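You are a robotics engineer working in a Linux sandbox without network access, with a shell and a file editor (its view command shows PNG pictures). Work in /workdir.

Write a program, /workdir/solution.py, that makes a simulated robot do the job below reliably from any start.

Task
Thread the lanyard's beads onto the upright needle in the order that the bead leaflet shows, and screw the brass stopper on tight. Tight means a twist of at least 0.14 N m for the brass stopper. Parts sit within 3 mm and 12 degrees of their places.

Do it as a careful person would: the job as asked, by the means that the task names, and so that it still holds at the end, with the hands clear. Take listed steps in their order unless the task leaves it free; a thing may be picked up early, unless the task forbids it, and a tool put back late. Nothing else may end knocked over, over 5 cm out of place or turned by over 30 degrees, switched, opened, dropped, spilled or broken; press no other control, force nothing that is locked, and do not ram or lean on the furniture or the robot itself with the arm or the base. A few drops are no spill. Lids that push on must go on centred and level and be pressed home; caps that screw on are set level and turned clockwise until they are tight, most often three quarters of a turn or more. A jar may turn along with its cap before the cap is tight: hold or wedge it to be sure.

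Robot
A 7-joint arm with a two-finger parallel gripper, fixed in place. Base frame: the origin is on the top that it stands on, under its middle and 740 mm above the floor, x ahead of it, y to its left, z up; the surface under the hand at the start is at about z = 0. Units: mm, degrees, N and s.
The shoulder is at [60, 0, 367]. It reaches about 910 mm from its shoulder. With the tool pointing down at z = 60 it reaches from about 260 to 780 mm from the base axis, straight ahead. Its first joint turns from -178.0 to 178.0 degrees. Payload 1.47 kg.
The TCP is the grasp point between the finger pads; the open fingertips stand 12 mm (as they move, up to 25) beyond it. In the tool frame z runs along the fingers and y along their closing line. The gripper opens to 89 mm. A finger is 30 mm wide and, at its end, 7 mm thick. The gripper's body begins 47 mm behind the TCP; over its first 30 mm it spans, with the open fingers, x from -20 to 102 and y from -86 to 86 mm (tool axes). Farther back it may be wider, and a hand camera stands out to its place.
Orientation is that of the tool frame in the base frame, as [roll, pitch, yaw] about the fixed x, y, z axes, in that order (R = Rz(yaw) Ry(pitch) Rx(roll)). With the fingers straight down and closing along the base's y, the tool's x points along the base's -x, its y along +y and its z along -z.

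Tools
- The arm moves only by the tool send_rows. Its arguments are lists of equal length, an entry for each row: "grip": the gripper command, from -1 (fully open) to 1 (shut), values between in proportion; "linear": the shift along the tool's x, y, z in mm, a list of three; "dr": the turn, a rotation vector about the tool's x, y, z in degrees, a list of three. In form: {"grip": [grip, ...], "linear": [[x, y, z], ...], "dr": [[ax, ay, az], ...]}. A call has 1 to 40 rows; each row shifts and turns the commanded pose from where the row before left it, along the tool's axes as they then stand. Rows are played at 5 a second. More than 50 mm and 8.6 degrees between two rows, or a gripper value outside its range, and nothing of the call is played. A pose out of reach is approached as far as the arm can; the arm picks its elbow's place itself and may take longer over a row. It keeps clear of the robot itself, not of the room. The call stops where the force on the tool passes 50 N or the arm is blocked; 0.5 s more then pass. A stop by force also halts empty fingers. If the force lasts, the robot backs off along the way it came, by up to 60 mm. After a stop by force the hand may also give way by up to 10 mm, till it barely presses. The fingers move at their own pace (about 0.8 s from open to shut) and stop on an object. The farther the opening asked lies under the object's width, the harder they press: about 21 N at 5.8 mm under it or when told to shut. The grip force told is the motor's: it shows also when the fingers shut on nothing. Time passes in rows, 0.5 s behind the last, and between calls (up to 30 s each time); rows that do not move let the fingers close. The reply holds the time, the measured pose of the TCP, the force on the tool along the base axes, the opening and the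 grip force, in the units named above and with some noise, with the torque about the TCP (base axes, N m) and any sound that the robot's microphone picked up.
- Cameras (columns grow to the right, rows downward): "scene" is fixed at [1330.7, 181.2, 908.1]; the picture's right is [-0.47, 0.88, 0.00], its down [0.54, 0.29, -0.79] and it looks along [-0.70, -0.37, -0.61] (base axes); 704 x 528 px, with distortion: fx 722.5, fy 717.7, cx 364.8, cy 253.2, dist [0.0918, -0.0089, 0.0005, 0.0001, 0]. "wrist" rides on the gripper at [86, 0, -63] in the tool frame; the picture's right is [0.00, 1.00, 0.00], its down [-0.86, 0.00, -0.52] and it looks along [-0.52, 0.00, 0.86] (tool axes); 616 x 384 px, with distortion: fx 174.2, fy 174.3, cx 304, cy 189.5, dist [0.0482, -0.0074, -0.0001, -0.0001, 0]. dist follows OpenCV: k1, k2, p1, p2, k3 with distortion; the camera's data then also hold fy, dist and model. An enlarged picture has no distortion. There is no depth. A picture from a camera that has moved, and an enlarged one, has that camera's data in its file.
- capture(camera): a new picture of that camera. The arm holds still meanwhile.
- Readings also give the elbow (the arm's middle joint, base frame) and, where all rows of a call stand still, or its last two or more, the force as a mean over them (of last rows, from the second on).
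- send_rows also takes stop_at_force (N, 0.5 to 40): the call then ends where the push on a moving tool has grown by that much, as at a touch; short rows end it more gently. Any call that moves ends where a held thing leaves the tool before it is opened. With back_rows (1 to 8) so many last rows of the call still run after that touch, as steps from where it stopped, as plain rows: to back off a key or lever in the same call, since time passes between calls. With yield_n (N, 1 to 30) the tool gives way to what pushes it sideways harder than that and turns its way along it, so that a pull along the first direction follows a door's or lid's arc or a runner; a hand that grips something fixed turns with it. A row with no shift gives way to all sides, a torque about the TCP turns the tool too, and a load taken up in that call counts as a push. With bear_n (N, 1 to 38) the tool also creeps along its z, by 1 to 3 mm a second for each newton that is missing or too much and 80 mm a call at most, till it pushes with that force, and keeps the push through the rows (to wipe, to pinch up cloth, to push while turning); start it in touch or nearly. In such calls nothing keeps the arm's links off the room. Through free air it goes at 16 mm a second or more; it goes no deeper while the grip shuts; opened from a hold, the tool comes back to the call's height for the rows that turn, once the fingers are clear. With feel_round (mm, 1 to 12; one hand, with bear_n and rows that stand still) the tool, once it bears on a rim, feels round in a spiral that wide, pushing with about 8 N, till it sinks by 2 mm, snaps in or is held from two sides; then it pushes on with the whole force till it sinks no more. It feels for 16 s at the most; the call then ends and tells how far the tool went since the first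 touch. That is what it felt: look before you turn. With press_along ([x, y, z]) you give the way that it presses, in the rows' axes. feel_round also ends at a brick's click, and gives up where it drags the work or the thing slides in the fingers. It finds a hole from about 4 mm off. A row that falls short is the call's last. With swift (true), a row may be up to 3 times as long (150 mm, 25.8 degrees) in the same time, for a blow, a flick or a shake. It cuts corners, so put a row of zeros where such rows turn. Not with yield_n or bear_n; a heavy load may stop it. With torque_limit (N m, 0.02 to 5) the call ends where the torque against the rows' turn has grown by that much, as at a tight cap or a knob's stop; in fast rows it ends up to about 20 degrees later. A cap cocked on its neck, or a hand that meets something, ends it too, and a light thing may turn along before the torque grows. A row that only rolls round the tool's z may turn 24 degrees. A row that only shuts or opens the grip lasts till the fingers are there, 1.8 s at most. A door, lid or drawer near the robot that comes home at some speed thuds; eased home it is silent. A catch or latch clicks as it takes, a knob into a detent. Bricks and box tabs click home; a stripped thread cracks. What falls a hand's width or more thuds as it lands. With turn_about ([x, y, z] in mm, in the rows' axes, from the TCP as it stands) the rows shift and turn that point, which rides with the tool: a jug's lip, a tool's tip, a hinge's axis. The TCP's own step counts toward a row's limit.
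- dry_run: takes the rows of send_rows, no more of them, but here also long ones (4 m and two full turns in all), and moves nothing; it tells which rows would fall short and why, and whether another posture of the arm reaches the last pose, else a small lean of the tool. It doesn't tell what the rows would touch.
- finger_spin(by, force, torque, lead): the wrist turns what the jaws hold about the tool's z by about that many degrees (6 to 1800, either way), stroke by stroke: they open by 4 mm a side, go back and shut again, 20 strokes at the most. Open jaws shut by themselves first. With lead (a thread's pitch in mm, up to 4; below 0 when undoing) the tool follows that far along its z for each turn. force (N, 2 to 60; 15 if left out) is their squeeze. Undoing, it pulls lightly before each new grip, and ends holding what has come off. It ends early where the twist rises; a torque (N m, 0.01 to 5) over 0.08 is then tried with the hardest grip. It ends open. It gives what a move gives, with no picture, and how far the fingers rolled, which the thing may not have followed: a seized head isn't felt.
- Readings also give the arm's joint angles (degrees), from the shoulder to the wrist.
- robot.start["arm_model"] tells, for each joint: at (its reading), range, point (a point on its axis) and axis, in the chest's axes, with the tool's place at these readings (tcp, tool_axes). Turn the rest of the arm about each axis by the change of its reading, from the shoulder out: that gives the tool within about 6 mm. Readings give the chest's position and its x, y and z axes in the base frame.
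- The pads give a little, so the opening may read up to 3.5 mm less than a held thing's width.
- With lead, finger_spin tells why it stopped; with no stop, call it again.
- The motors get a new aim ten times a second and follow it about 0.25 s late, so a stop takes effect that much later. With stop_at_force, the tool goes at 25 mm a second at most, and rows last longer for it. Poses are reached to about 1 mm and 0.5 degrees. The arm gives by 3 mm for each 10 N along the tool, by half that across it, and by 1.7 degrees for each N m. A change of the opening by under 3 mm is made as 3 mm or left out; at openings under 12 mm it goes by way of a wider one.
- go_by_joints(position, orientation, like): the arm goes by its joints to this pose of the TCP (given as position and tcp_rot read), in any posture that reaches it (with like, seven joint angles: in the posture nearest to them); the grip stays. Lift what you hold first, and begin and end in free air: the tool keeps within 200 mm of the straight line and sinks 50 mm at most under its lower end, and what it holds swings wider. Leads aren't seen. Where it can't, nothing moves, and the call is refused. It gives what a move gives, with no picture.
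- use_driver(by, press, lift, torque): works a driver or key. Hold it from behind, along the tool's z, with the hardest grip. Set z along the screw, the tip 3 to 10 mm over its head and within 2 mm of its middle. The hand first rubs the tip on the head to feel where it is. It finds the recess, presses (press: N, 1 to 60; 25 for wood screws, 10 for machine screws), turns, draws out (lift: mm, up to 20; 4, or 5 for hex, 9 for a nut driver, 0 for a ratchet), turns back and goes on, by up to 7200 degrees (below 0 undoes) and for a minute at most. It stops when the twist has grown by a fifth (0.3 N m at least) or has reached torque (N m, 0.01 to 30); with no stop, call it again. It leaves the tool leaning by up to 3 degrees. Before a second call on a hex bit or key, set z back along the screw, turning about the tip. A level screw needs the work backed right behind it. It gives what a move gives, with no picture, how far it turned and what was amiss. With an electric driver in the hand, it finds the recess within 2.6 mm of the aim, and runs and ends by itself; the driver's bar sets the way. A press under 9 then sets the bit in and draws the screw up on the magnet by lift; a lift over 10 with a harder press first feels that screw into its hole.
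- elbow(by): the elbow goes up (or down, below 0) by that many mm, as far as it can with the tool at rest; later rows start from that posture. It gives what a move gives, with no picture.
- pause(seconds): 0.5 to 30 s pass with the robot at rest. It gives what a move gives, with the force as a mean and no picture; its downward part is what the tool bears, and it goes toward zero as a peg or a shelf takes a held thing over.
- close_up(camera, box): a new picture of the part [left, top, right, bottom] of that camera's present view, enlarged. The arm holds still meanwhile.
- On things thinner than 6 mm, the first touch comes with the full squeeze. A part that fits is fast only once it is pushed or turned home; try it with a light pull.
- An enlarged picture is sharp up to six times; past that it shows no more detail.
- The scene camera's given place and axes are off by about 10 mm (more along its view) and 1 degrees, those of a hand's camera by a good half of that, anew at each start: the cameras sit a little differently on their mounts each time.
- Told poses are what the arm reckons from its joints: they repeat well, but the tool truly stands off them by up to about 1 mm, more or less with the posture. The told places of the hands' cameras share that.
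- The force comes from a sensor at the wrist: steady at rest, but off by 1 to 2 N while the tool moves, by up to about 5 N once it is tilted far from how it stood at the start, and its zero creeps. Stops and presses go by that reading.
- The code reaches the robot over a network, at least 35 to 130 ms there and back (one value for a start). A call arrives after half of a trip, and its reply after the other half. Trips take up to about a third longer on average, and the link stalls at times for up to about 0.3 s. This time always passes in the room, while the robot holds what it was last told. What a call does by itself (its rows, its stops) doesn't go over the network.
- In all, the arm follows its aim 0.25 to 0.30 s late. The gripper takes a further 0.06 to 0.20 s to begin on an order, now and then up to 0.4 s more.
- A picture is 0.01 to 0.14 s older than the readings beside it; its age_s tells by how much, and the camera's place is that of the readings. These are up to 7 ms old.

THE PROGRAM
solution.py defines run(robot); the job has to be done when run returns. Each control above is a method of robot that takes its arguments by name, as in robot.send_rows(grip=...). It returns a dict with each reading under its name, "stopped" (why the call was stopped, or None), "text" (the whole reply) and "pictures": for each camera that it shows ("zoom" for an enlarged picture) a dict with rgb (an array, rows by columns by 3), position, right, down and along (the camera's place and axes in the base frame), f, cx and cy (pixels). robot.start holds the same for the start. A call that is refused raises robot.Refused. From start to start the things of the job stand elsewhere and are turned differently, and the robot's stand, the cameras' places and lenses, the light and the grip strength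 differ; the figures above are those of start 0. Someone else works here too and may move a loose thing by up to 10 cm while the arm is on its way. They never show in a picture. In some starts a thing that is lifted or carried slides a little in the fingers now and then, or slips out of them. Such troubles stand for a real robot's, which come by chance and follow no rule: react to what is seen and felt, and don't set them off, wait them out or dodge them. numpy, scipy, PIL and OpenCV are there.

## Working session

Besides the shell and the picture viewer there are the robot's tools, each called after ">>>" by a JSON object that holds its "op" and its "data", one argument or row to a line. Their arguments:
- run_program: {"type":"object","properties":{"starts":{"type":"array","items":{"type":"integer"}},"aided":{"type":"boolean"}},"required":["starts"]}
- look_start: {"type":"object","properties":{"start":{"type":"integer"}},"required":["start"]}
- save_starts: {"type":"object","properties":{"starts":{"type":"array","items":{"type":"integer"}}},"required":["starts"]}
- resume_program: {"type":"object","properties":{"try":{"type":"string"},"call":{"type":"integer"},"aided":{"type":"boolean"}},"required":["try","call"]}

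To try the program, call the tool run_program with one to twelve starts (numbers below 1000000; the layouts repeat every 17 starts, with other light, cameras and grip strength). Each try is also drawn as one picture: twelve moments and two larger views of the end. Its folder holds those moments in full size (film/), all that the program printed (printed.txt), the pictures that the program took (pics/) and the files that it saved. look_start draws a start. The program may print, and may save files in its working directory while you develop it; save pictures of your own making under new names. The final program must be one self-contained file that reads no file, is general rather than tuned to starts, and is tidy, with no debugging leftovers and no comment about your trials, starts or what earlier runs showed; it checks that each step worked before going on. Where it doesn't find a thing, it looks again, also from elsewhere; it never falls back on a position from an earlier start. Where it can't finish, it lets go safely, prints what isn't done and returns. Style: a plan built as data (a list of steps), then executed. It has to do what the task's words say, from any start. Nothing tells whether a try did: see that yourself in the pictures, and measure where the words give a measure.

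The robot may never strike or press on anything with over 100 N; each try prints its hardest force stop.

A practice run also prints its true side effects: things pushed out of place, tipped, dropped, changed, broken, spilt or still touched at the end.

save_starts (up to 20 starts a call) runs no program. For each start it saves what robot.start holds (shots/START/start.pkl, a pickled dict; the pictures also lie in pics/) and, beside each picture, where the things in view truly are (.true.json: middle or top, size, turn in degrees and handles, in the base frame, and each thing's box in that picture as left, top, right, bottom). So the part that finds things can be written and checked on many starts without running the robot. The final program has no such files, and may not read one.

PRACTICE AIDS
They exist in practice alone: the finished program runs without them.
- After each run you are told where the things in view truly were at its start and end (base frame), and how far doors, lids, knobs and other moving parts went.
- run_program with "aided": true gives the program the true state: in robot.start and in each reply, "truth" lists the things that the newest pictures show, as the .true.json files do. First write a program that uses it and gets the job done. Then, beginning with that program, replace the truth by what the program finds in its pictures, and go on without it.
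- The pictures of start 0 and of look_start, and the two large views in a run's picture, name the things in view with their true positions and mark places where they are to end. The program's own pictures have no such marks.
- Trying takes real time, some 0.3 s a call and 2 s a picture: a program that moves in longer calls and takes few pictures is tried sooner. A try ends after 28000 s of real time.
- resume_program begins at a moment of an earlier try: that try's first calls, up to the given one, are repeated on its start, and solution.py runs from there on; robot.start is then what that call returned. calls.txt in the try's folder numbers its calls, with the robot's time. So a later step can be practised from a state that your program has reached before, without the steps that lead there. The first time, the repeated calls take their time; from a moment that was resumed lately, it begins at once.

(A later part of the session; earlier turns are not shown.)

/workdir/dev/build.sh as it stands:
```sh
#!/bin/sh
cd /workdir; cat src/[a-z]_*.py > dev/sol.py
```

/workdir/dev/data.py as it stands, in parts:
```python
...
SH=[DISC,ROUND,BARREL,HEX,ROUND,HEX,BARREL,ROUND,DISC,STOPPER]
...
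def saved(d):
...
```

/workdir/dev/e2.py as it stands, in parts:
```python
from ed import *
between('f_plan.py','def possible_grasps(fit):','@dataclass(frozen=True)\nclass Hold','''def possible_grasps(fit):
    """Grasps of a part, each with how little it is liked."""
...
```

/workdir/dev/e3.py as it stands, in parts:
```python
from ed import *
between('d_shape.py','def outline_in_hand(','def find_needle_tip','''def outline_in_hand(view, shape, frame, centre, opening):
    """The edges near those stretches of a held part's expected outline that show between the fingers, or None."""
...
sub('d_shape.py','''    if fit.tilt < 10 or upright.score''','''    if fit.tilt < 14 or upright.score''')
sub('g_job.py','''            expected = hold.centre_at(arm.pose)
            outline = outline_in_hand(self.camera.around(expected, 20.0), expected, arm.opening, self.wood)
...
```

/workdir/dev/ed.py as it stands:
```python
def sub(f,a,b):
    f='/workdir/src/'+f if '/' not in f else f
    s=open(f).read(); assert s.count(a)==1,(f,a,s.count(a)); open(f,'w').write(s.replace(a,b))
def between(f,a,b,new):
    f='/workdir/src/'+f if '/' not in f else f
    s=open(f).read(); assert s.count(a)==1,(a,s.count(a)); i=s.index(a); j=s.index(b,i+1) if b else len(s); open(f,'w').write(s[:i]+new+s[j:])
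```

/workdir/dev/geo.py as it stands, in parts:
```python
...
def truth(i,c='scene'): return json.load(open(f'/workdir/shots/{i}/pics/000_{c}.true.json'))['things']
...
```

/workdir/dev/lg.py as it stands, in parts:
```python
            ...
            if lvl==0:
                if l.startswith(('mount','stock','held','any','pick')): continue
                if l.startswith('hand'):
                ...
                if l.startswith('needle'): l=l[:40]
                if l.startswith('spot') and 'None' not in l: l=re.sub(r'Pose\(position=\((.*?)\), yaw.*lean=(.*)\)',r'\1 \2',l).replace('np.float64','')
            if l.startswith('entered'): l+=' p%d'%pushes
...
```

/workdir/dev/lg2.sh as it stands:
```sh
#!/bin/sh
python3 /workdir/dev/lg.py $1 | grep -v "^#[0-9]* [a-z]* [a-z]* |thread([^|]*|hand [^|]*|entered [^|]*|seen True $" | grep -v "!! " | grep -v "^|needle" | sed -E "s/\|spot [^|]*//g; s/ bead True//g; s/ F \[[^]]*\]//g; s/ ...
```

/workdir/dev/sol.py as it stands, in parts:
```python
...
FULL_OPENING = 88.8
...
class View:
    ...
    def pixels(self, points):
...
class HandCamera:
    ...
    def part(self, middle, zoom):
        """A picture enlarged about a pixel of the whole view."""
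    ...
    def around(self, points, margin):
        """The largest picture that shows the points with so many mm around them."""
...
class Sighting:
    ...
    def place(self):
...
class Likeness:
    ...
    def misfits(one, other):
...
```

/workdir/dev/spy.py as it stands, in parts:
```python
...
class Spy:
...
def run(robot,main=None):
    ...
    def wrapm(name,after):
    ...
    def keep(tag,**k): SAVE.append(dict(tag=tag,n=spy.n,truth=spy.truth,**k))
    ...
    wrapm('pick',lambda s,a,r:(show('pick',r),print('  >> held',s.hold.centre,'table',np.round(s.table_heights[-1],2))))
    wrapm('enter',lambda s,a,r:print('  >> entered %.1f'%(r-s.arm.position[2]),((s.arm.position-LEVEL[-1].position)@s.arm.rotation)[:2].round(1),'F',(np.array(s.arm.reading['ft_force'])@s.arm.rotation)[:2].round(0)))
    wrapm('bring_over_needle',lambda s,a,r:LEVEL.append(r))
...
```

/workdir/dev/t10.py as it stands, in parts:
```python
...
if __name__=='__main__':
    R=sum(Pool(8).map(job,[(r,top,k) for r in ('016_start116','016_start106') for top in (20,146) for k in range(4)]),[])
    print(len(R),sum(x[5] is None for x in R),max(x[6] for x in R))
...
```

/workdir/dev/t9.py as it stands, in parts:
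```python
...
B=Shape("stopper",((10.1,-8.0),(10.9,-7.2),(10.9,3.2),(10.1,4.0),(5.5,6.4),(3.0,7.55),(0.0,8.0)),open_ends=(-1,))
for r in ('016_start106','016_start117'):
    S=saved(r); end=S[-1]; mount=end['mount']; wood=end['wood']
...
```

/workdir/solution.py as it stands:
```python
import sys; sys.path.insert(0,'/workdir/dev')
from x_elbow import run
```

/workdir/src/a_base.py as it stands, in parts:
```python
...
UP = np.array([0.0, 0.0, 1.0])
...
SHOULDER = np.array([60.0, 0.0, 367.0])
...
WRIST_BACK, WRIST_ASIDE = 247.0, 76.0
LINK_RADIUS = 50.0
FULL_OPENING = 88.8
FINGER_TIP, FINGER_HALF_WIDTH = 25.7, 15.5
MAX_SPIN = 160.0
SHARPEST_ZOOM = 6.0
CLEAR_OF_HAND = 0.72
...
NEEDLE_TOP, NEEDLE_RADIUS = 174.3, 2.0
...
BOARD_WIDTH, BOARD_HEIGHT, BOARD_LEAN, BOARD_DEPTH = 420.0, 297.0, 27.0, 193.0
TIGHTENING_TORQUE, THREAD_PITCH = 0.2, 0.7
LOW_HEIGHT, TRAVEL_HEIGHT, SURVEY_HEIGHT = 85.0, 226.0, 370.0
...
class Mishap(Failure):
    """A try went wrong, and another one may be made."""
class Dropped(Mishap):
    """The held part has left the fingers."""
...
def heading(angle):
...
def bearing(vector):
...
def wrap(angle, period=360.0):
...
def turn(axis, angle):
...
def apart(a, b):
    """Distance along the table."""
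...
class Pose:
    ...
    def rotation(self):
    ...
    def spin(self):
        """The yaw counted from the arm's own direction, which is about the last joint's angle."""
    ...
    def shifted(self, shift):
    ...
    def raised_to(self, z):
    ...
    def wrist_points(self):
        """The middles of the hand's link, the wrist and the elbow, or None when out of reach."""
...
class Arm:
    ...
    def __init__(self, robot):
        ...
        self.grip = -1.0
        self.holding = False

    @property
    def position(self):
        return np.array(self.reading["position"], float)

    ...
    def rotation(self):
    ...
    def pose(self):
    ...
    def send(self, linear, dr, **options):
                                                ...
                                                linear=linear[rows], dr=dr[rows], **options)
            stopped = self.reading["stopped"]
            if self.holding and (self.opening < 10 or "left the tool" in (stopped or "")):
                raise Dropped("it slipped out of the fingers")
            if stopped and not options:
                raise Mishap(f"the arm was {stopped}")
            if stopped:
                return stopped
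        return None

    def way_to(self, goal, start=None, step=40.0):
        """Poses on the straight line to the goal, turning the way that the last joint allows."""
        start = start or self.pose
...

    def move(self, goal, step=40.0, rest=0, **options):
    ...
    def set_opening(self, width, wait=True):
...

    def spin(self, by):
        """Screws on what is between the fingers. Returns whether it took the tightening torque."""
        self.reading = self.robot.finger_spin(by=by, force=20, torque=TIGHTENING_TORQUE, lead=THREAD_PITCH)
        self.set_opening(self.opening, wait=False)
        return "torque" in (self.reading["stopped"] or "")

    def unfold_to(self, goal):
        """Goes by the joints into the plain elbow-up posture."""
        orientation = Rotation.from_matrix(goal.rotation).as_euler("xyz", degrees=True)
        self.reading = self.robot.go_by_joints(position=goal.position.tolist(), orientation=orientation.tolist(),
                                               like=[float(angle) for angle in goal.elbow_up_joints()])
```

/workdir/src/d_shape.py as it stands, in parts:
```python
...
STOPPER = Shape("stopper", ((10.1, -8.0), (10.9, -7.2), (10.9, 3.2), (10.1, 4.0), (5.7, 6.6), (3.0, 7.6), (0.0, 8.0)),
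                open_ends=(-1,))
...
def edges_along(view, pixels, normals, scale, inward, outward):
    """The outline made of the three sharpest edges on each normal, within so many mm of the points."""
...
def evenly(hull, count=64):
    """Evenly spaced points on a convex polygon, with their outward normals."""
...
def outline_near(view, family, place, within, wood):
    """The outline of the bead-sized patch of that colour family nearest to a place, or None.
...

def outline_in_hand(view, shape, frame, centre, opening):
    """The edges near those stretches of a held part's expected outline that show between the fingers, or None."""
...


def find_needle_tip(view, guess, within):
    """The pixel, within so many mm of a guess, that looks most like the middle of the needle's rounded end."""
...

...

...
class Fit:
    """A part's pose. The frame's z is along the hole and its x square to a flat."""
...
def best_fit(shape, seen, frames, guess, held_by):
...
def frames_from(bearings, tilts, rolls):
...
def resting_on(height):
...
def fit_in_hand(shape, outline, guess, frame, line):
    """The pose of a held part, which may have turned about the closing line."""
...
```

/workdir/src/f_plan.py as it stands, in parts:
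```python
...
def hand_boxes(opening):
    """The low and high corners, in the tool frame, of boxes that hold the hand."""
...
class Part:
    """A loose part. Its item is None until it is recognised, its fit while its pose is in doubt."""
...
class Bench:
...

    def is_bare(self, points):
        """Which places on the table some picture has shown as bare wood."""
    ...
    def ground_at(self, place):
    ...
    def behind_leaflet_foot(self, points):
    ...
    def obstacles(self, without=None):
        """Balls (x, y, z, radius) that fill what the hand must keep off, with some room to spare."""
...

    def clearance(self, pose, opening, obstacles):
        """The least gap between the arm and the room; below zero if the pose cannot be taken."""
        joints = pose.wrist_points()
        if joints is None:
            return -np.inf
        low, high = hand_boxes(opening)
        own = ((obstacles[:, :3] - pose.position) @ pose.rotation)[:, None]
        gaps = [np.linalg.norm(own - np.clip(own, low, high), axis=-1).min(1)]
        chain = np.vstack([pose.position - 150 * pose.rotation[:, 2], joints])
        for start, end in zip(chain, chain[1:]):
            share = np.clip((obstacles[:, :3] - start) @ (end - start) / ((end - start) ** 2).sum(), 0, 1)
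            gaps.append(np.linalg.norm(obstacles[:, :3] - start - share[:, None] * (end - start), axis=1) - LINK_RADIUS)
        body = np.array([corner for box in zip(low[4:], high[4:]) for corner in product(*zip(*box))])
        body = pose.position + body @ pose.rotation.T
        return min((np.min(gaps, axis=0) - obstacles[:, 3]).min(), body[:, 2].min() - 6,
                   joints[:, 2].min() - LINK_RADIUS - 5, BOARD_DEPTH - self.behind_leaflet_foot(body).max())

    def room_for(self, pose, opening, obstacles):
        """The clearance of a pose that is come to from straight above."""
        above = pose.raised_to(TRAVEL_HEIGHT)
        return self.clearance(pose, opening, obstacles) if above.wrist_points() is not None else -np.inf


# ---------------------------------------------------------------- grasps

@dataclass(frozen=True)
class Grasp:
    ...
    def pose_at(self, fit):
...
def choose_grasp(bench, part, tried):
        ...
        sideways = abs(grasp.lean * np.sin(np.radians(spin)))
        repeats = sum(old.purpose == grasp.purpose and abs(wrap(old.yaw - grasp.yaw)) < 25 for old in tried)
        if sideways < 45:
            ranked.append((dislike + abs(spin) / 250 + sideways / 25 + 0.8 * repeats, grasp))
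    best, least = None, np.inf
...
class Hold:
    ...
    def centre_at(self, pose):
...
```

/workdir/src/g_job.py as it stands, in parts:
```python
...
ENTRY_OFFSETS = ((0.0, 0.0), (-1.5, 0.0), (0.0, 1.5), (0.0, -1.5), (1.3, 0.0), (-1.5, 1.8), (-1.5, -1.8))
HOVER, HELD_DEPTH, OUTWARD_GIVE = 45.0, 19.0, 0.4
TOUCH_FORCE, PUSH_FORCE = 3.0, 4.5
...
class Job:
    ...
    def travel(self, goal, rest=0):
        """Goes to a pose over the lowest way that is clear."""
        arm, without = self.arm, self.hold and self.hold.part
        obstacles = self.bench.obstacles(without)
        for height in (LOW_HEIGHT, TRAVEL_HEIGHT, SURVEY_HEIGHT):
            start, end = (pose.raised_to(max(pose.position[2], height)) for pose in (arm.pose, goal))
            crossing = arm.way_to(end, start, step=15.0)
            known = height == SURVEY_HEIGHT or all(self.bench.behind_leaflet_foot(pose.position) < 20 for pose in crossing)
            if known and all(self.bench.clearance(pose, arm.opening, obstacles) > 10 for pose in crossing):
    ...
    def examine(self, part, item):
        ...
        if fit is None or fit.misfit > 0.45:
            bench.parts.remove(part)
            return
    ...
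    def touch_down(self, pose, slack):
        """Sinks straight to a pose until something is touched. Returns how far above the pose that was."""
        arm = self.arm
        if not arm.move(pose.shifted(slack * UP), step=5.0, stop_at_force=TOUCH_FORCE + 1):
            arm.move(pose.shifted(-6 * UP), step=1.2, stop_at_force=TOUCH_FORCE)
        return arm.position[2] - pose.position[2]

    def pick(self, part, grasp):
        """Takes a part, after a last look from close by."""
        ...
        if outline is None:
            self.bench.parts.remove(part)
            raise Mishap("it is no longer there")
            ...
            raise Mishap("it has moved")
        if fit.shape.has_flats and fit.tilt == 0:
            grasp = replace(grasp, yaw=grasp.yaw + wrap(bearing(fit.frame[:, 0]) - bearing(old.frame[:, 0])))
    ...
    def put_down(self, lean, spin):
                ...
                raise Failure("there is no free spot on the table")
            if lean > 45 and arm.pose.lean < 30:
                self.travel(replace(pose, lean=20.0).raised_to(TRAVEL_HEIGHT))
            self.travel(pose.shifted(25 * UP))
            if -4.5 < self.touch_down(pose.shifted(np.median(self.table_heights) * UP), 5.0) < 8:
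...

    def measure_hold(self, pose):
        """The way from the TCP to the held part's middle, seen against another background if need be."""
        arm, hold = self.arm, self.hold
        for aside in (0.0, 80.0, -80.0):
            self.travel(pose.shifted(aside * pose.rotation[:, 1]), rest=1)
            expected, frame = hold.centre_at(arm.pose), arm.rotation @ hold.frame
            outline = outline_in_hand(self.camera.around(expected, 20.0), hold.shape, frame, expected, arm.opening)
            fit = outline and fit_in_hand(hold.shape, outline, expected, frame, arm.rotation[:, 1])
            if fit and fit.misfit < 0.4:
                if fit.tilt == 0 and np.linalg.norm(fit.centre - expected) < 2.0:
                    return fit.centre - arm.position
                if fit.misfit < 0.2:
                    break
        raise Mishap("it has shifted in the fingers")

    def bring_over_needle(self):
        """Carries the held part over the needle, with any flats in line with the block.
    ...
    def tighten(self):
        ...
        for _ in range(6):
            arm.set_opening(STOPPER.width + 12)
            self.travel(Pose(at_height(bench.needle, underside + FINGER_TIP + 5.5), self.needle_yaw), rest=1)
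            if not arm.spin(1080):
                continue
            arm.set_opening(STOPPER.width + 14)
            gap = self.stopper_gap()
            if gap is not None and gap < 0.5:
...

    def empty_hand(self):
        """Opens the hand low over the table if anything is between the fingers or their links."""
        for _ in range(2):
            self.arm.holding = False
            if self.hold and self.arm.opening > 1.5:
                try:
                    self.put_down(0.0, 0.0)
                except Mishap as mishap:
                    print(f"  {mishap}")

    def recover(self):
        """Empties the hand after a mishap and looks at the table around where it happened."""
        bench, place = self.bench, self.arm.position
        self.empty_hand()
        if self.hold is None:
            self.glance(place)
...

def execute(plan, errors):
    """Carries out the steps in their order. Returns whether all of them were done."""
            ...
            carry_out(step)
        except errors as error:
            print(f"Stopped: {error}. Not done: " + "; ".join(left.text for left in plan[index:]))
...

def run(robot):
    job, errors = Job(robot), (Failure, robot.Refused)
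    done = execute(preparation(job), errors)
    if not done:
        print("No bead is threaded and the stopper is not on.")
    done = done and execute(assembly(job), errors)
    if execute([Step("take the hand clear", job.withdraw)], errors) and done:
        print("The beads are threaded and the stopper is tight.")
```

>>> {"op": "run_program", "data": {
  "starts": [122],
  "aided": true
}}

```text
start 122: the program ran to its end; ended at 47 s after 23 calls; force stops 0; side effects: none; picture: runs/018_start122/film.png
truly, at the start (base frame, mm): disc bead middle [660.0, -429.0, 5.0], turned -107.0 degrees; round bead middle [359.0, -195.0, 9.0], turned -29.0 degrees; barrel bead middle [571.0, -202.0, 10.0], turned -118.0 degrees; hex bead middle [764.0, -307.0, 8.0], turned -143.0 degrees; round bead middle [426.0, -421.0, 9.0], turned 52.0 degrees; hex bead middle [549.0, -370.0, 8.0], turned 94.0 degrees; barrel bead middle [500.0, -226.0, 10.0], turned 89.0 degrees; round bead middle [536.0, -460.0, 9.0], turned -57.0 degrees; disc bead middle [666.0, -118.0, 5.0], turned -34.0 degrees; brass stopper middle [811.0, -356.0, 8.0], turned 9.0 degrees
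truly, at the end (base frame, mm): disc bead middle [660.0, -429.0, 5.0], turned -107.0 degrees; round bead middle [359.0, -195.0, 9.0], turned -29.0 degrees; barrel bead middle [571.0, -202.0, 10.0], turned -118.0 degrees; hex bead middle [764.0, -307.0, 8.0], turned -143.0 degrees; round bead middle [426.0, -421.0, 9.0], turned 52.0 degrees; hex bead middle [549.0, -370.0, 8.0], turned 94.0 degrees; barrel bead middle [500.0, -226.0, 10.0], turned 89.0 degrees; round bead middle [536.0, -460.0, 9.0], turned -57.0 degrees; disc bead middle [666.0, -118.0, 5.0], turned -34.0 degrees; brass stopper middle [811.0, -356.0, 8.0], turned 9.0 degrees; blue cord plug middle [200.0, -199.0, 7.0], turned -180.0 degrees; orange cord plug middle [143.0, -199.0, 7.0], turned -180.0 degrees
```

```bash
cd /workdir; grep -E "RES|Error|elbow" runs/018_start122/log.txt | sed -E 's/ +/ /g; s/\. / /g' | grep -v "^ #" | cut -c1-250; grep elbow runs/018_start122/log.txt | cut -c1-22 | tr '\n' ' '
```

```text
RES [ 450 -225 300.] 120 0 [ -20 -2 -10 124 -0 58 -120.] [94.8, -21.9, 662.0] -> [ -20 -2 -10 124 -0 58 -120.] [94.8, -21.9, 662.0] [0.3 0.3 0.4] None
RES [660 0 300.] -120 0 [ 9 27 -12 86 5 68 117.] [239.0, 17.9, 604.0] -> [ 9 27 -12 86 5 68 117.] [238.0, 18.1, 604.9] [ 0.5 -1.1 -0.2] None
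RES [ 436 -137 250.] 0 0 [ -5 -7 -14 138 -2 49 2.] [71.9, -13.9, 664.1] -> [ -5 -7 -15 138 -2 49 2.] [71.9, -13.9, 664.1] [-0.2 1 -0.4] None
RES [ 624 -205 250.] 0 0 [ -9 30 -14 91 8 61 -5.] [243.8, -42.0, 597.0] -> [ -9 29 -14 91 8 61 -5.] [243.8, -42.0, 597.0] [-0 -0.6 1 ] None
RES [890 0 226.] -10 42 [ 9 60 -14 62 3 18 14.] [337.0, 32.0, 470.9] -> [ 9 60 -14 62 3 18 14.] [336.8, 32.2, 469.9] [-0.1 0.1 -1.1] None
RES [890 0 100.] -10 42 [ 8 76 -14 55 4 10 17.] [355.0, 30.0, 388.8] -> [ 8 76 -14 55 4 9 17.] [355.0, 30.0, 389.9] [0 0.1 0.1] None
RES [880 0 100.] -20 48 [ 20 77 -32 61 8 4 35.] [348.0, 73.0, 387.0] -> [ 11 74 -21 59 -33 6 64.] [352.8, 38.1, 401.1] [ 0.7 -0.6 0.4] None
RES [880 0 100.] 20 48 [-27 84 44 58 -47 9 -10.] [339.9, -99.9, 361.0] -> [ -9 73 18 59 39 7 -68.] [354.0, -32.1, 403.0] [0.3 0.1 0.4] None
RES [660 0 150.] 0 62 [-53 80 67 128 15 -66 -75.] [274.2, -205.1, 395.9] -> [-14 47 16 131 3 -58 -13.] [304.0, -45.9, 531.1] [-0.7 0.3 0 ] None
RES [660 0 300.] 60 20 [-63 50 78 97 -37 60 -41.] [210.0, -183.1, 548.0] -> [-28 22 27 99 10 52 -70.] [206.0, -53.0, 620.9] [0.5 0.6 0.4] None
RES [310 0 300.] 0 -20 [-27 -27 24 143 8 82 -9.] [-11.1, 58.9, 650.0] -> [-10 -25 9 143 3 81 -4.] [-13.9, 22.1, 655.0] [-0.7 -0.4 -0.2] None
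    #3 7.7 elbow0 {'by     #5 14.8 elbow0 {'b     #7 19.3 elbow0 {'b     #9 22.2 elbow0 {'b     #11 25.6 elbow0 {'     #13 28.1 elbow0 {'     #15 30.6 elbow0 {'     #17 34.5 elbow0 {'     #19 38.2 elbow0 {'     #21 42.7 elbow0 {'     #23 46.6 elbow0 {' 
```

```bash
cd /workdir/dev && cat > e4.py <<'E'
from ed import *
# arm
sub('a_base.py','LINK_RADIUS = 50.0\n','LINK_RADIUS, FOREARM_BULGE = 50.0, 60.0\n')
sub('a_base.py','''        self.holding = False

    @property
    def position''','''        self.holding = False
        self.knocks = 0

    @property
    def position''')
between('a_base.py','''            stopped = self.reading["stopped"]
''','''    def way_to(''','''            stopped = self.reading["stopped"]
            if self.holding and (self.opening < 10 or "left the tool" in (stopped or "")):
                raise Dropped("it slipped out of the fingers")
            if stopped and (not options or "blocked" in stopped or "its limit" in stopped):
                self.knocks += 1
                raise (Mishap if self.knocks < MOST_KNOCKS else Failure)(f"the arm was {stopped}")
            if stopped:
                return stopped
        return None

''')
sub('a_base.py','MAX_SPIN = 160.0\n','MAX_SPIN, MOST_KNOCKS = 160.0, 4\n')
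between('a_base.py','    def spin(self, by):','    def unfold_to','''    def spin(self, by):
        """Screws on what is between the fingers and rolls the open hand back. Returns whether it turned hard."""
        yaw, joint = self.pose.yaw, self.reading["joint angles"][-1]
        self.reading = self.robot.finger_spin(by=by, force=20, torque=TIGHTENING_TORQUE, lead=THREAD_PITCH)
        tight = "torque" in (self.reading["stopped"] or "")
        self.set_opening(max(self.opening + 4, 36.0))
        rolled = self.reading["joint angles"][-1] - joint
        rolled += wrap(yaw - self.pose.yaw - rolled)
        count = 1 + int(abs(rolled) / 20)
        self.send([[0.0, 0.0, 0.0]] * count, [[0.0, 0.0, -rolled / count]] * count)
        return tight

''')
# room
between('f_plan.py','    def clearance(self','    def room_for','''    def clearance(self, pose, opening, obstacles):
        """The least gap between the arm and the room; below zero if the pose cannot be taken.

        A gap at the arm's links counts for less, because the arm picks its own posture.
        """
        joints = pose.wrist_points()
        if joints is None:
            return -np.inf
        low, high = hand_boxes(opening)
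        own = ((obstacles[:, :3] - pose.position) @ pose.rotation)[:, None]
        gaps = [np.linalg.norm(own - np.clip(own, low, high), axis=-1).min(1) - obstacles[:, 3]]
        hand, wrist, elbow = joints
        bulge = wrist + FOREARM_BULGE * heading(bearing(wrist - SHOULDER) - 90)
        for start, end in ((pose.position - 200 * pose.rotation[:, 2], hand), (hand, wrist), (wrist, elbow),
                           (wrist, bulge), (bulge, 0.3 * wrist + 0.7 * elbow)):
            share = np.clip((obstacles[:, :3] - start) @ (end - start) / ((end - start) ** 2).sum(), 0, 1)
            gap = np.linalg.norm(obstacles[:, :3] - start - share[:, None] * (end - start), axis=1)
            gap -= LINK_RADIUS + obstacles[:, 3]
            gaps.append(gap if end is hand else np.minimum(gap, gap / 3))
        body = np.array([corner for box in zip(low[4:], high[4:]) for corner in product(*zip(*box))])
        body = pose.position + body @ pose.rotation.T
        return min(np.min(gaps), body[:, 2].min() - 6, joints[:, 2].min() - LINK_RADIUS - 5,
                   BOARD_DEPTH - self.behind_leaflet_foot(body).max())

''')
sub('f_plan.py','''    def is_bare(self, points):''','''    def forget(self, part):
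        self.parts = [other for other in self.parts if other is not part]

    def is_bare(self, points):''')
sub('f_plan.py','''        repeats = sum(old.purpose == grasp.purpose and abs(wrap(old.yaw - grasp.yaw)) < 25 for old in tried)
''','''        repeats = sum(max(0.0, 1 - abs(wrap(old.yaw - grasp.yaw)) / 40) for old in tried if old.purpose == grasp.purpose)
''')
sub('f_plan.py','+ 0.8 * repeats, grasp))','+ 1.5 * repeats, grasp))')
s=open('/workdir/src/g_job.py').read()
s=s.replace('self.bench.parts.remove(','self.bench.forget(').replace('bench.parts.remove(','bench.forget(')
open('/workdir/src/g_job.py','w').write(s)
# outlines
between('d_shape.py','def outline_in_hand(','def find_needle_tip','''def outline_about(view, shape, frame, centre, strip=np.inf):
    """The edges near a part's expected outline, within an upright strip so many mm wide; or None."""
    scale, corners = view.scale(centre), view.pixels(centre + shape.corners @ frame.T)
    points, normals = evenly(cv2.convexHull(corners.astype(np.float32))[:, 0], 112)
    within = abs(points[:, 0] - view.pixels(centre)[0]) < strip * scale / 2
    outline = edges_along(view, points[within], normals[within], scale, 2.6, 2.6)
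    return outline if len(outline.pixels) > 24 else None


''')
between('g_job.py','    def measure_hold(self','    def bring_over_needle','''    def measure_hold(self, pose):
        """The way from the TCP to the held part's middle, seen against another background if need be."""
        arm, hold = self.arm, self.hold
        for aside in (0.0, 80.0):
            self.travel(pose.shifted(aside * pose.rotation[:, 1]), rest=1)
            expected, frame = hold.centre_at(arm.pose), arm.rotation @ hold.frame
            outline = outline_about(self.camera.around(expected, 20.0), hold.shape, frame, expected, 0.66 * arm.opening)
            fit = outline and fit_in_hand(hold.shape, outline, expected, frame, arm.rotation[:, 1])
            if fit and fit.misfit < 0.25 and fit.tilt == 0 and np.linalg.norm(fit.centre - expected) < 2.0:
                return fit.centre - arm.position
        raise Mishap("it has shifted in the fingers")

''')
between('g_job.py','    def pick(self, part, grasp):','        if fit.shape.has_flats and fit.tilt == 0:','''    def confirm(self, part):
        """A part's pose after a last look from close by."""
        old, part.fit = part.fit, None
        view, ground = self.camera.around(old.centre, 24.0), resting_on(self.bench.ground_at(old.centre))
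        frames = old.frame @ frames_from(range(-8, 9, 2), [0], [0])
        patch = outline_near(view, part.family, old.centre, 20.0, self.wood)
        for outline, tolerance in ((patch, 0.3), (outline_about(view, old.shape, old.frame, old.centre), 0.25)):
            fit = outline and best_fit(old.shape, [outline], frames, old.centre, ground)
            if fit and fit.misfit < tolerance and apart(fit.centre, old.centre) < 5:
                part.place = fit.centre
                return fit
        if patch is None:
            self.bench.forget(part)
            raise Mishap("it is no longer there")
        raise Mishap("it is not where it was")

    def pick(self, part, grasp):
        """Takes a part, and returns how it lay."""
        arm, old = self.arm, part.fit
        arm.set_opening(grasp.opening, wait=False)
        self.travel(grasp.pose_at(old).shifted(HOVER * UP), rest=1)
        fit = self.confirm(part)
''')
sub('g_job.py','''        obstacles = self.bench.obstacles(without)
        for height''','''        obstacles = self.bench.obstacles(without)
        if goal.lean > 25 and goal.position[2] < LOW_HEIGHT:
            arm.move(arm.pose.raised_to(SURVEY_HEIGHT), step=25.0)
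            arm.unfold_to(goal.raised_to(SURVEY_HEIGHT))
        for height''')
sub('g_job.py','''        """Goes to a pose over the lowest way that is clear."""''','''        """Goes to a pose over the lowest way that is clear, or from high above if the wrist will be low there."""''')
sub('g_job.py','''            if lean > 45 and arm.pose.lean < 30:
                self.travel(replace(pose, lean=20.0).raised_to(TRAVEL_HEIGHT))
''','')
between('g_job.py','    def empty_hand(self):','    def recover(self):','''    def empty_hand(self):
        """Frees the needle if the fingers have shut on it, and sets down anything else that is in the hand."""
        arm = self.arm
        on_needle = apart(arm.position, self.bench.needle) < 20 and arm.position[2] < NEEDLE_TOP + FINGER_TIP + 2
        if self.hold and on_needle and arm.opening < 10:
            self.let_go()
        for _ in range(2):
            arm.holding = False
            if self.hold and arm.opening > 1.5:
                try:
                    self.put_down(0.0, 0.0)
                except Mishap as mishap:
                    print(f"  {mishap}")

''')
sub('g_job.py','''        arm = self.arm
        self.empty_hand()
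        arm.move(''','''        arm = self.arm
        if self.hold:
            self.empty_hand()
        arm.move(''')
sub('g_job.py','''            arm.set_opening(STOPPER.width + 14)
            gap''','''            gap''')
sub('g_job.py','''            arm.set_opening(STOPPER.width + 12)
''','''            arm.set_opening(STOPPER.width + 14)
''')
sub('g_job.py','HOVER, HELD_DEPTH, OUTWARD_GIVE = 45.0, 19.0, 0.4','HOVER, HELD_DEPTH, OUTWARD_GIVE = 45.0, 19.0, 0.7')
sub('g_job.py','def execute(plan, errors):','def execute(plan):')
sub('g_job.py','except errors as error:','except Exception as error:')
between('g_job.py','def run(robot):','','''def run(robot):
    job = Job(robot)
    done = execute(preparation(job))
    if not done:
        print("No bead is threaded and the stopper is not on.")
    done = done and execute(assembly(job))
    if execute([Step("take the hand clear", job.withdraw)]) and done:
        print("The beads are threaded and the stopper is tight.")
''')
sub('/workdir/dev/spy.py',"""    wrapm('enter',""","""    wrapm('size_up',lambda s,a,r:print('  >> size',a[0].family,a[0].place[:2].round(),r and (r[0].colour,sorted((round(m,2),k.name) for k,m in r[0].misfits.items())[:2])))
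    g0=sol.carry_out
    def co(step):
        try: g0(step)
        except sol.Failure: raise
        except Exception: traceback.print_exc(file=sys.stdout); raise
    sol.carry_out=co
    g1=sol.Job.confirm
    def cf(self,part):
        old=part.fit; keep('confirm',fit=old,family=part.family); return g1(self,part)
    sol.Job.confirm=cf
    wrapm('enter',""")
sub('/workdir/dev/lg.py',"('mount','stock','held','any','pick')","('mount','stock','held','any','pick','size')")
E
python3 e4.py; sh build.sh; cat > t15.py <<'E'
from data import *
for d in sorted(glob.glob('/workdir/runs/017_*'))+['016_start106','016_start117']:
    r=d.split('/')[-1]; n=int(r[-3:])
    try: b=saved(r)[-1]['bench']
    except Exception: continue
    T=[t for t in truth(n%17) if t['name'].endswith('bead') or 'stopper' in t['name']]
    SHN={s.name:s for s in SH}; SHN['brass']=STOPPER
    b.parts=[Part('x',np.array(t['centre']),None,Fit(SHN[t['name'].split()[0]],np.array(t['centre']),turn(UP,t['yaw']),0,0)) for t in T]
    b.stack_top=100; out=[]
    for p in b.parts:
        g=choose_grasp(b,p,[])
        if g is None: out.append((p.place,None)); continue
        po=g.pose_at(p.fit); room=b.room_for(po,g.opening,b.obstacles(p))
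        if g.lean>20 or room<3: out.append((p.place[:2].tolist(),g.purpose[:2],round(po.spin),g.lean,round(room,1)))
    print(n%17,len(T),str(out).replace('np.float64',''))
E
python3 t15.py
```

```text
1 10 []
2 10 []
3 10 [([549.0, -370.0], 'sh', -77, -15, (0.8)), ([811.0, -356.0], 'sh', -20, 48, (7.2))]
5 10 [([585.0, -381.0], 'th', -50, 0.0, (2.0))]
6 10 [([630.0, -274.0], 'sh', -39, -10, (-1.3))]
7 10 [([324.0, 419.0], 'th', -95, 0.0, (2.2))]
8 10 []
9 10 [([571.0, -161.0], 'th', -40, 0.0, (1.7))]
10 10 []
12 10 [([372.0, -280.0], 'th', -40, 0.0, (0.3))]
13 10 [([268.0, 386.0], 'th', -65, 0.0, (1.0))]
14 10 [([556.0, -317.0], 'sh', -59, -6, (0.5))]
4 10 [([393.0, -736.0], 'sh', -30, 48, (9.2)), ([276.0, -741.0], 'sh', 10, 22, (8.6))]
15 10 []
```

```bash
cd /workdir/dev && cat > e5.py <<'E'
from ed import *
between('g_job.py','    def withdraw(self):','# ---------------------------------------------------------------- the plan','''    def withdraw(self):
        """Leaves the hand open and high above the table."""
        arm = self.arm
        if arm.grip > 0:
            arm.holding = False
            arm.set_opening(40.0)
        arm.move(arm.pose.raised_to(max(arm.position[2], 300.0)))
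        arm.set_opening(FULL_OPENING)


''')
between('g_job.py','def run(robot):','','''def run(robot):
    job = Job(robot)
    done = execute(preparation(job))
    if not done:
        print("No bead is threaded and the stopper is not on.")
    done = done and execute(assembly(job))
    if job.hold:
        execute([Step("set down what is in the hand", job.empty_hand)])
    if execute([Step("take the hand clear", job.withdraw)]) and done:
        print("The beads are threaded and the stopper is tight.")
''')
E
python3 e5.py; sh build.sh; printf "import sys; sys.path.insert(0,'/workdir/dev')\nfrom spy import run\n" > ../solution.py
```

```text
(no output)
```

>>> {"op": "run_program", "data": {
  "starts": [122,127,132,133,119,130,135,123],
  "aided": true
}}

```text
start 122: the program ran to its end; ended at 608 s after 286 calls; force stops 0; side effects: none; picture: runs/019_start122/film.png
truly, at the start (base frame, mm): disc bead middle [660.0, -429.0, 5.0], turned -107.0 degrees; round bead middle [359.0, -195.0, 9.0], turned -29.0 degrees; barrel bead middle [571.0, -202.0, 10.0], turned -118.0 degrees; hex bead middle [764.0, -307.0, 8.0], turned -143.0 degrees; round bead middle [426.0, -421.0, 9.0], turned 52.0 degrees; hex bead middle [549.0, -370.0, 8.0], turned 94.0 degrees; barrel bead middle [500.0, -226.0, 10.0], turned 89.0 degrees; round bead middle [536.0, -460.0, 9.0], turned -57.0 degrees; disc bead middle [666.0, -118.0, 5.0], turned -34.0 degrees; brass stopper middle [811.0, -356.0, 8.0], turned 9.0 degrees
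truly, at the end (base frame, mm): disc bead middle [564.0, -325.0, 25.0], turned -105.0 degrees; round bead middle [565.0, -325.0, 39.0], turned -22.0 degrees; barrel bead middle [566.0, -325.0, 58.0], turned -147.0 degrees; hex bead middle [566.0, -325.0, 75.0], turned -131.0 degrees; round bead middle [566.0, -326.0, 91.0], turned 70.0 degrees; hex bead middle [566.0, -325.0, 108.0], turned -179.0 degrees; barrel bead middle [564.0, -325.0, 125.0], turned 85.0 degrees; round bead middle [564.0, -325.0, 144.0], turned -126.0 degrees; disc bead middle [565.0, -325.0, 157.0], turned -56.0 degrees; brass stopper middle [565.0, -325.0, 170.0], turned -115.0 degrees; bead leaflet middle [572.0, -593.0, 133.0], turned -178.0 degrees

start 127: the program ran to its end; ended at 178 s after 111 calls; force stops 0; side effects: none; picture: runs/019_start127/film.png
truly, at the start (base frame, mm): disc bead middle [390.0, -127.0, 5.0], turned -43.0 degrees; round bead middle [422.0, -71.0, 9.0], turned -137.0 degrees; barrel bead middle [768.0, -228.0, 10.0], turned 70.0 degrees; hex bead middle [689.0, -22.0, 8.0], turned 157.0 degrees; round bead middle [592.0, -304.0, 9.0], turned -93.0 degrees; hex bead middle [634.0, -110.0, 8.0], turned -134.0 degrees; barrel bead middle [333.0, -281.0, 10.0], turned 73.0 degrees; round bead middle [518.0, -320.0, 9.0], turned -138.0 degrees; disc bead middle [434.0, -222.0, 5.0], turned 122.0 degrees; brass stopper middle [605.0, -183.0, 8.0], turned -108.0 degrees; blue cord plug middle [200.0, -99.0, 7.0], turned -180.0 degrees; blue strand middle [205.0, -225.0, 4.0]
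truly, at the end (base frame, mm): disc bead middle [390.0, -127.0, 5.0], turned -43.0 degrees; round bead middle [565.0, -225.0, 39.0], turned -120.0 degrees; barrel bead middle [693.0, -187.0, 9.0], turned 75.0 degrees; hex bead middle [689.0, -22.0, 8.0], turned 157.0 degrees; round bead middle [592.0, -304.0, 9.0], turned -93.0 degrees; hex bead middle [633.0, -106.0, 8.0], turned -129.0 degrees; barrel bead middle [333.0, -281.0, 10.0], turned 73.0 degrees; round bead middle [518.0, -320.0, 9.0], turned -138.0 degrees; disc bead middle [565.0, -226.0, 25.0], turned 147.0 degrees; brass stopper middle [605.0, -183.0, 8.0], turned -108.0 degrees; bead leaflet middle [546.0, -468.0, 133.0], turned -179.0 degrees

start 132: the program ran to its end; ended at 599 s after 279 calls; force stops 0; side effects: none; picture: runs/019_start132/film.png
truly, at the start (base frame, mm): disc bead middle [97.0, 332.0, 5.0], turned -112.0 degrees; round bead middle [404.0, 206.0, 9.0], turned 171.0 degrees; barrel bead middle [323.0, 317.0, 10.0], turned -99.0 degrees; hex bead middle [268.0, 386.0, 8.0], turned 87.0 degrees; round bead middle [377.0, 673.0, 9.0], turned 146.0 degrees; hex bead middle [222.0, 344.0, 8.0], turned -21.0 degrees; barrel bead middle [330.0, 662.0, 10.0], turned 119.0 degrees; round bead middle [411.0, 306.0, 9.0], turned 118.0 degrees; disc bead middle [322.0, 599.0, 5.0], turned -22.0 degrees; brass stopper middle [367.0, 438.0, 8.0], turned -31.0 degrees
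truly, at the end (base frame, mm): disc bead middle [325.0, 415.0, 157.0], turned -163.0 degrees; round bead middle [325.0, 416.0, 39.0], turned -179.0 degrees; hex bead middle [325.0, 415.0, 75.0], turned 87.0 degrees; round bead middle [325.0, 416.0, 91.0], turned 105.0 degrees; hex bead middle [325.0, 415.0, 108.0], turned -31.0 degrees; barrel bead middle [325.0, 415.0, 125.0], turned 84.0 degrees; round bead middle [324.0, 415.0, 144.0], turned 105.0 degrees; disc bead middle [325.0, 415.0, 25.0], turned -59.0 degrees; brass stopper middle [325.0, 415.0, 170.0], turned -163.0 degrees; bead leaflet middle [589.0, 408.0, 133.0], turned -92.0 degrees

start 133: the program ran to its end; ended at 533 s after 239 calls; force stops 0; side effects: none; picture: runs/019_start133/film.png
truly, at the start (base frame, mm): disc bead middle [556.0, -317.0, 5.0], turned -49.0 degrees; round bead middle [444.0, -174.0, 9.0], turned 66.0 degrees; barrel bead middle [618.0, -319.0, 10.0], turned 115.0 degrees; hex bead middle [489.0, -317.0, 8.0], turned 167.0 degrees; round bead middle [741.0, -297.0, 9.0], turned 54.0 degrees; hex bead middle [654.0, -108.0, 8.0], turned 78.0 degrees; barrel bead middle [689.0, -293.0, 10.0], turned -43.0 degrees; round bead middle [462.0, -258.0, 9.0], turned -133.0 degrees; disc bead middle [601.0, -217.0, 5.0], turned -131.0 degrees; brass stopper middle [345.0, -115.0, 8.0], turned 0.0 degrees
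truly, at the end (base frame, mm): disc bead middle [566.0, -275.0, 25.0], turned 29.0 degrees; round bead middle [566.0, -275.0, 39.0], turned 78.0 degrees; barrel bead middle [566.0, -274.0, 58.0], turned 165.0 degrees; hex bead middle [566.0, -274.0, 75.0], turned 178.0 degrees; round bead middle [565.0, -274.0, 91.0], turned 66.0 degrees; hex bead middle [564.0, -276.0, 108.0], turned 61.0 degrees; barrel bead middle [564.0, -275.0, 125.0], turned -28.0 degrees; round bead middle [565.0, -275.0, 144.0], turned -116.0 degrees; disc bead middle [565.0, -275.0, 157.0], turned -50.0 degrees; brass stopper middle [565.0, -275.0, 170.0], turned -136.0 degrees; bead leaflet middle [566.0, -537.0, 133.0], turned -178.0 degrees

start 119: the program ran to its end; ended at 450 s after 206 calls; force stops 0; side effects: none; picture: runs/019_start119/film.png
truly, at the start (base frame, mm): disc bead middle [644.0, -385.0, 5.0], turned 147.0 degrees; round bead middle [423.0, -307.0, 9.0], turned -36.0 degrees; barrel bead middle [567.0, -204.0, 10.0], turned 36.0 degrees; hex bead middle [394.0, -427.0, 8.0], turned 11.0 degrees; round bead middle [469.0, -384.0, 9.0], turned 34.0 degrees; hex bead middle [550.0, -397.0, 8.0], turned -41.0 degrees; barrel bead middle [601.0, -275.0, 10.0], turned 102.0 degrees; round bead middle [300.0, -257.0, 9.0], turned 50.0 degrees; disc bead middle [390.0, -379.0, 5.0], turned 57.0 degrees; brass stopper middle [631.0, -139.0, 8.0], turned -57.0 degrees; blue cord plug middle [150.0, -451.0, 7.0], turned 180.0 degrees; blue strand middle [155.0, -325.0, 4.0]; orange cord plug middle [93.0, -451.0, 7.0], turned 180.0 degrees
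truly, at the end (base frame, mm): disc bead middle [516.0, -325.0, 157.0], turned 146.0 degrees; round bead middle [515.0, -326.0, 39.0], turned -13.0 degrees; barrel bead middle [516.0, -325.0, 58.0], turned 16.0 degrees; hex bead middle [514.0, -325.0, 75.0], turned -5.0 degrees; round bead middle [515.0, -325.0, 91.0], turned 81.0 degrees; hex bead middle [515.0, -325.0, 108.0], turned -4.0 degrees; barrel bead middle [515.0, -325.0, 125.0], turned 86.0 degrees; round bead middle [515.0, -325.0, 144.0], turned 66.0 degrees; disc bead middle [515.0, -325.0, 25.0], turned 43.0 degrees; brass stopper middle [515.0, -325.0, 170.0], turned 138.0 degrees; bead leaflet middle [513.0, -591.0, 133.0], turned -180.0 degrees

start 130: the program ran to its end; ended at 510 s after 230 calls; force stops 0; side effects: none; picture: runs/019_start130/film.png
truly, at the start (base frame, mm): disc bead middle [366.0, 266.0, 5.0], turned -113.0 degrees; round bead middle [343.0, 160.0, 9.0], turned 130.0 degrees; barrel bead middle [669.0, 134.0, 10.0], turned -151.0 degrees; hex bead middle [297.0, 146.0, 8.0], turned -33.0 degrees; round bead middle [676.0, 241.0, 9.0], turned 137.0 degrees; hex bead middle [257.0, 102.0, 8.0], turned -153.0 degrees; barrel bead middle [484.0, 423.0, 10.0], turned 20.0 degrees; round bead middle [389.0, 138.0, 9.0], turned 115.0 degrees; disc bead middle [466.0, 232.0, 5.0], turned -77.0 degrees; brass stopper middle [479.0, 4.0, 8.0], turned 119.0 degrees; bead leaflet middle [663.0, -71.0, 133.0], turned -135.0 degrees; blue strand middle [269.0, -120.0, 4.0]; blue cord plug middle [354.0, -213.0, 7.0], turned -135.0 degrees; orange strand middle [229.0, -160.0, 4.0]; orange cord plug middle [314.0, -253.0, 7.0], turned -135.0 degrees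; blue cord plug middle [176.0, -35.0, 7.0], turned -135.0 degrees
truly, at the end (base frame, mm): disc bead middle [523.0, 134.0, 157.0], turned -135.0 degrees; round bead middle [524.0, 135.0, 39.0], turned 154.0 degrees; barrel bead middle [523.0, 134.0, 58.0], turned 100.0 degrees; hex bead middle [524.0, 135.0, 75.0], turned -75.0 degrees; round bead middle [524.0, 134.0, 91.0], turned 136.0 degrees; hex bead middle [524.0, 134.0, 108.0], turned -135.0 degrees; barrel bead middle [524.0, 135.0, 125.0], turned -15.0 degrees; round bead middle [523.0, 135.0, 144.0], turned 68.0 degrees; disc bead middle [524.0, 134.0, 25.0], turned -62.0 degrees; brass stopper middle [523.0, 134.0, 170.0], turned -16.0 degrees; bead leaflet middle [663.0, -71.0, 133.0], turned -135.0 degrees

start 135: the program ran to its end; ended at 502 s after 230 calls; force stops 0; side effects: none; picture: runs/019_start135/film.png
truly, at the start (base frame, mm): disc bead middle [645.0, -324.0, 5.0], turned -105.0 degrees; round bead middle [478.0, -328.0, 9.0], turned -135.0 degrees; barrel bead middle [443.0, -391.0, 10.0], turned -138.0 degrees; hex bead middle [510.0, -216.0, 8.0], turned -134.0 degrees; round bead middle [526.0, -404.0, 9.0], turned -63.0 degrees; hex bead middle [70.0, -300.0, 8.0], turned -8.0 degrees; barrel bead middle [360.0, -209.0, 10.0], turned 160.0 degrees; round bead middle [251.0, -286.0, 9.0], turned -80.0 degrees; disc bead middle [548.0, -310.0, 5.0], turned 78.0 degrees; brass stopper middle [165.0, -205.0, 8.0], turned 158.0 degrees; bead leaflet middle [368.0, -543.0, 133.0], turned 179.0 degrees
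truly, at the end (base frame, mm): disc bead middle [365.0, -275.0, 157.0], turned -40.0 degrees; round bead middle [364.0, -275.0, 39.0], turned -172.0 degrees; barrel bead middle [365.0, -276.0, 58.0], turned -154.0 degrees; hex bead middle [365.0, -276.0, 75.0], turned -125.0 degrees; round bead middle [365.0, -274.0, 91.0], turned 175.0 degrees; hex bead middle [365.0, -276.0, 108.0], turned 57.0 degrees; barrel bead middle [366.0, -275.0, 125.0], turned 156.0 degrees; round bead middle [365.0, -275.0, 144.0], turned -81.0 degrees; disc bead middle [365.0, -275.0, 25.0], turned 55.0 degrees; brass stopper middle [365.0, -275.0, 170.0], turned 8.0 degrees; bead leaflet middle [368.0, -543.0, 133.0], turned 179.0 degrees

start 123: the program ran to its end; ended at 573 s after 261 calls; force stops 0; side effects: none; picture: runs/019_start123/film.png
truly, at the start (base frame, mm): disc bead middle [393.0, -736.0, 5.0], turned 94.0 degrees; round bead middle [141.0, -478.0, 9.0], turned 125.0 degrees; barrel bead middle [240.0, -515.0, 10.0], turned 100.0 degrees; hex bead middle [354.0, -496.0, 8.0], turned 92.0 degrees; round bead middle [197.0, -682.0, 9.0], turned -12.0 degrees; hex bead middle [84.0, -538.0, 8.0], turned 48.0 degrees; barrel bead middle [103.0, -604.0, 10.0], turned -39.0 degrees; round bead middle [205.0, -606.0, 9.0], turned 171.0 degrees; disc bead middle [276.0, -742.0, 5.0], turned 113.0 degrees; brass stopper middle [127.0, -365.0, 8.0], turned -43.0 degrees; blue cord plug middle [-71.0, -425.0, 7.0], turned 135.0 degrees; bead leaflet middle [66.0, -756.0, 133.0], turned 138.0 degrees; blue strand middle [21.0, -340.0, 4.0]
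truly, at the end (base frame, mm): disc bead middle [276.0, -594.0, 157.0], turned 99.0 degrees; round bead middle [276.0, -593.0, 39.0], turned 151.0 degrees; barrel bead middle [276.0, -594.0, 58.0], turned 123.0 degrees; hex bead middle [276.0, -594.0, 75.0], turned 125.0 degrees; round bead middle [276.0, -594.0, 91.0], turned -94.0 degrees; hex bead middle [275.0, -595.0, 108.0], turned 75.0 degrees; barrel bead middle [275.0, -594.0, 125.0], turned -127.0 degrees; round bead middle [275.0, -594.0, 144.0], turned 54.0 degrees; disc bead middle [276.0, -594.0, 25.0], turned 101.0 degrees; brass stopper middle [276.0, -594.0, 170.0], turned -177.0 degrees; bead leaflet middle [66.0, -756.0, 133.0], turned 138.0 degrees
```

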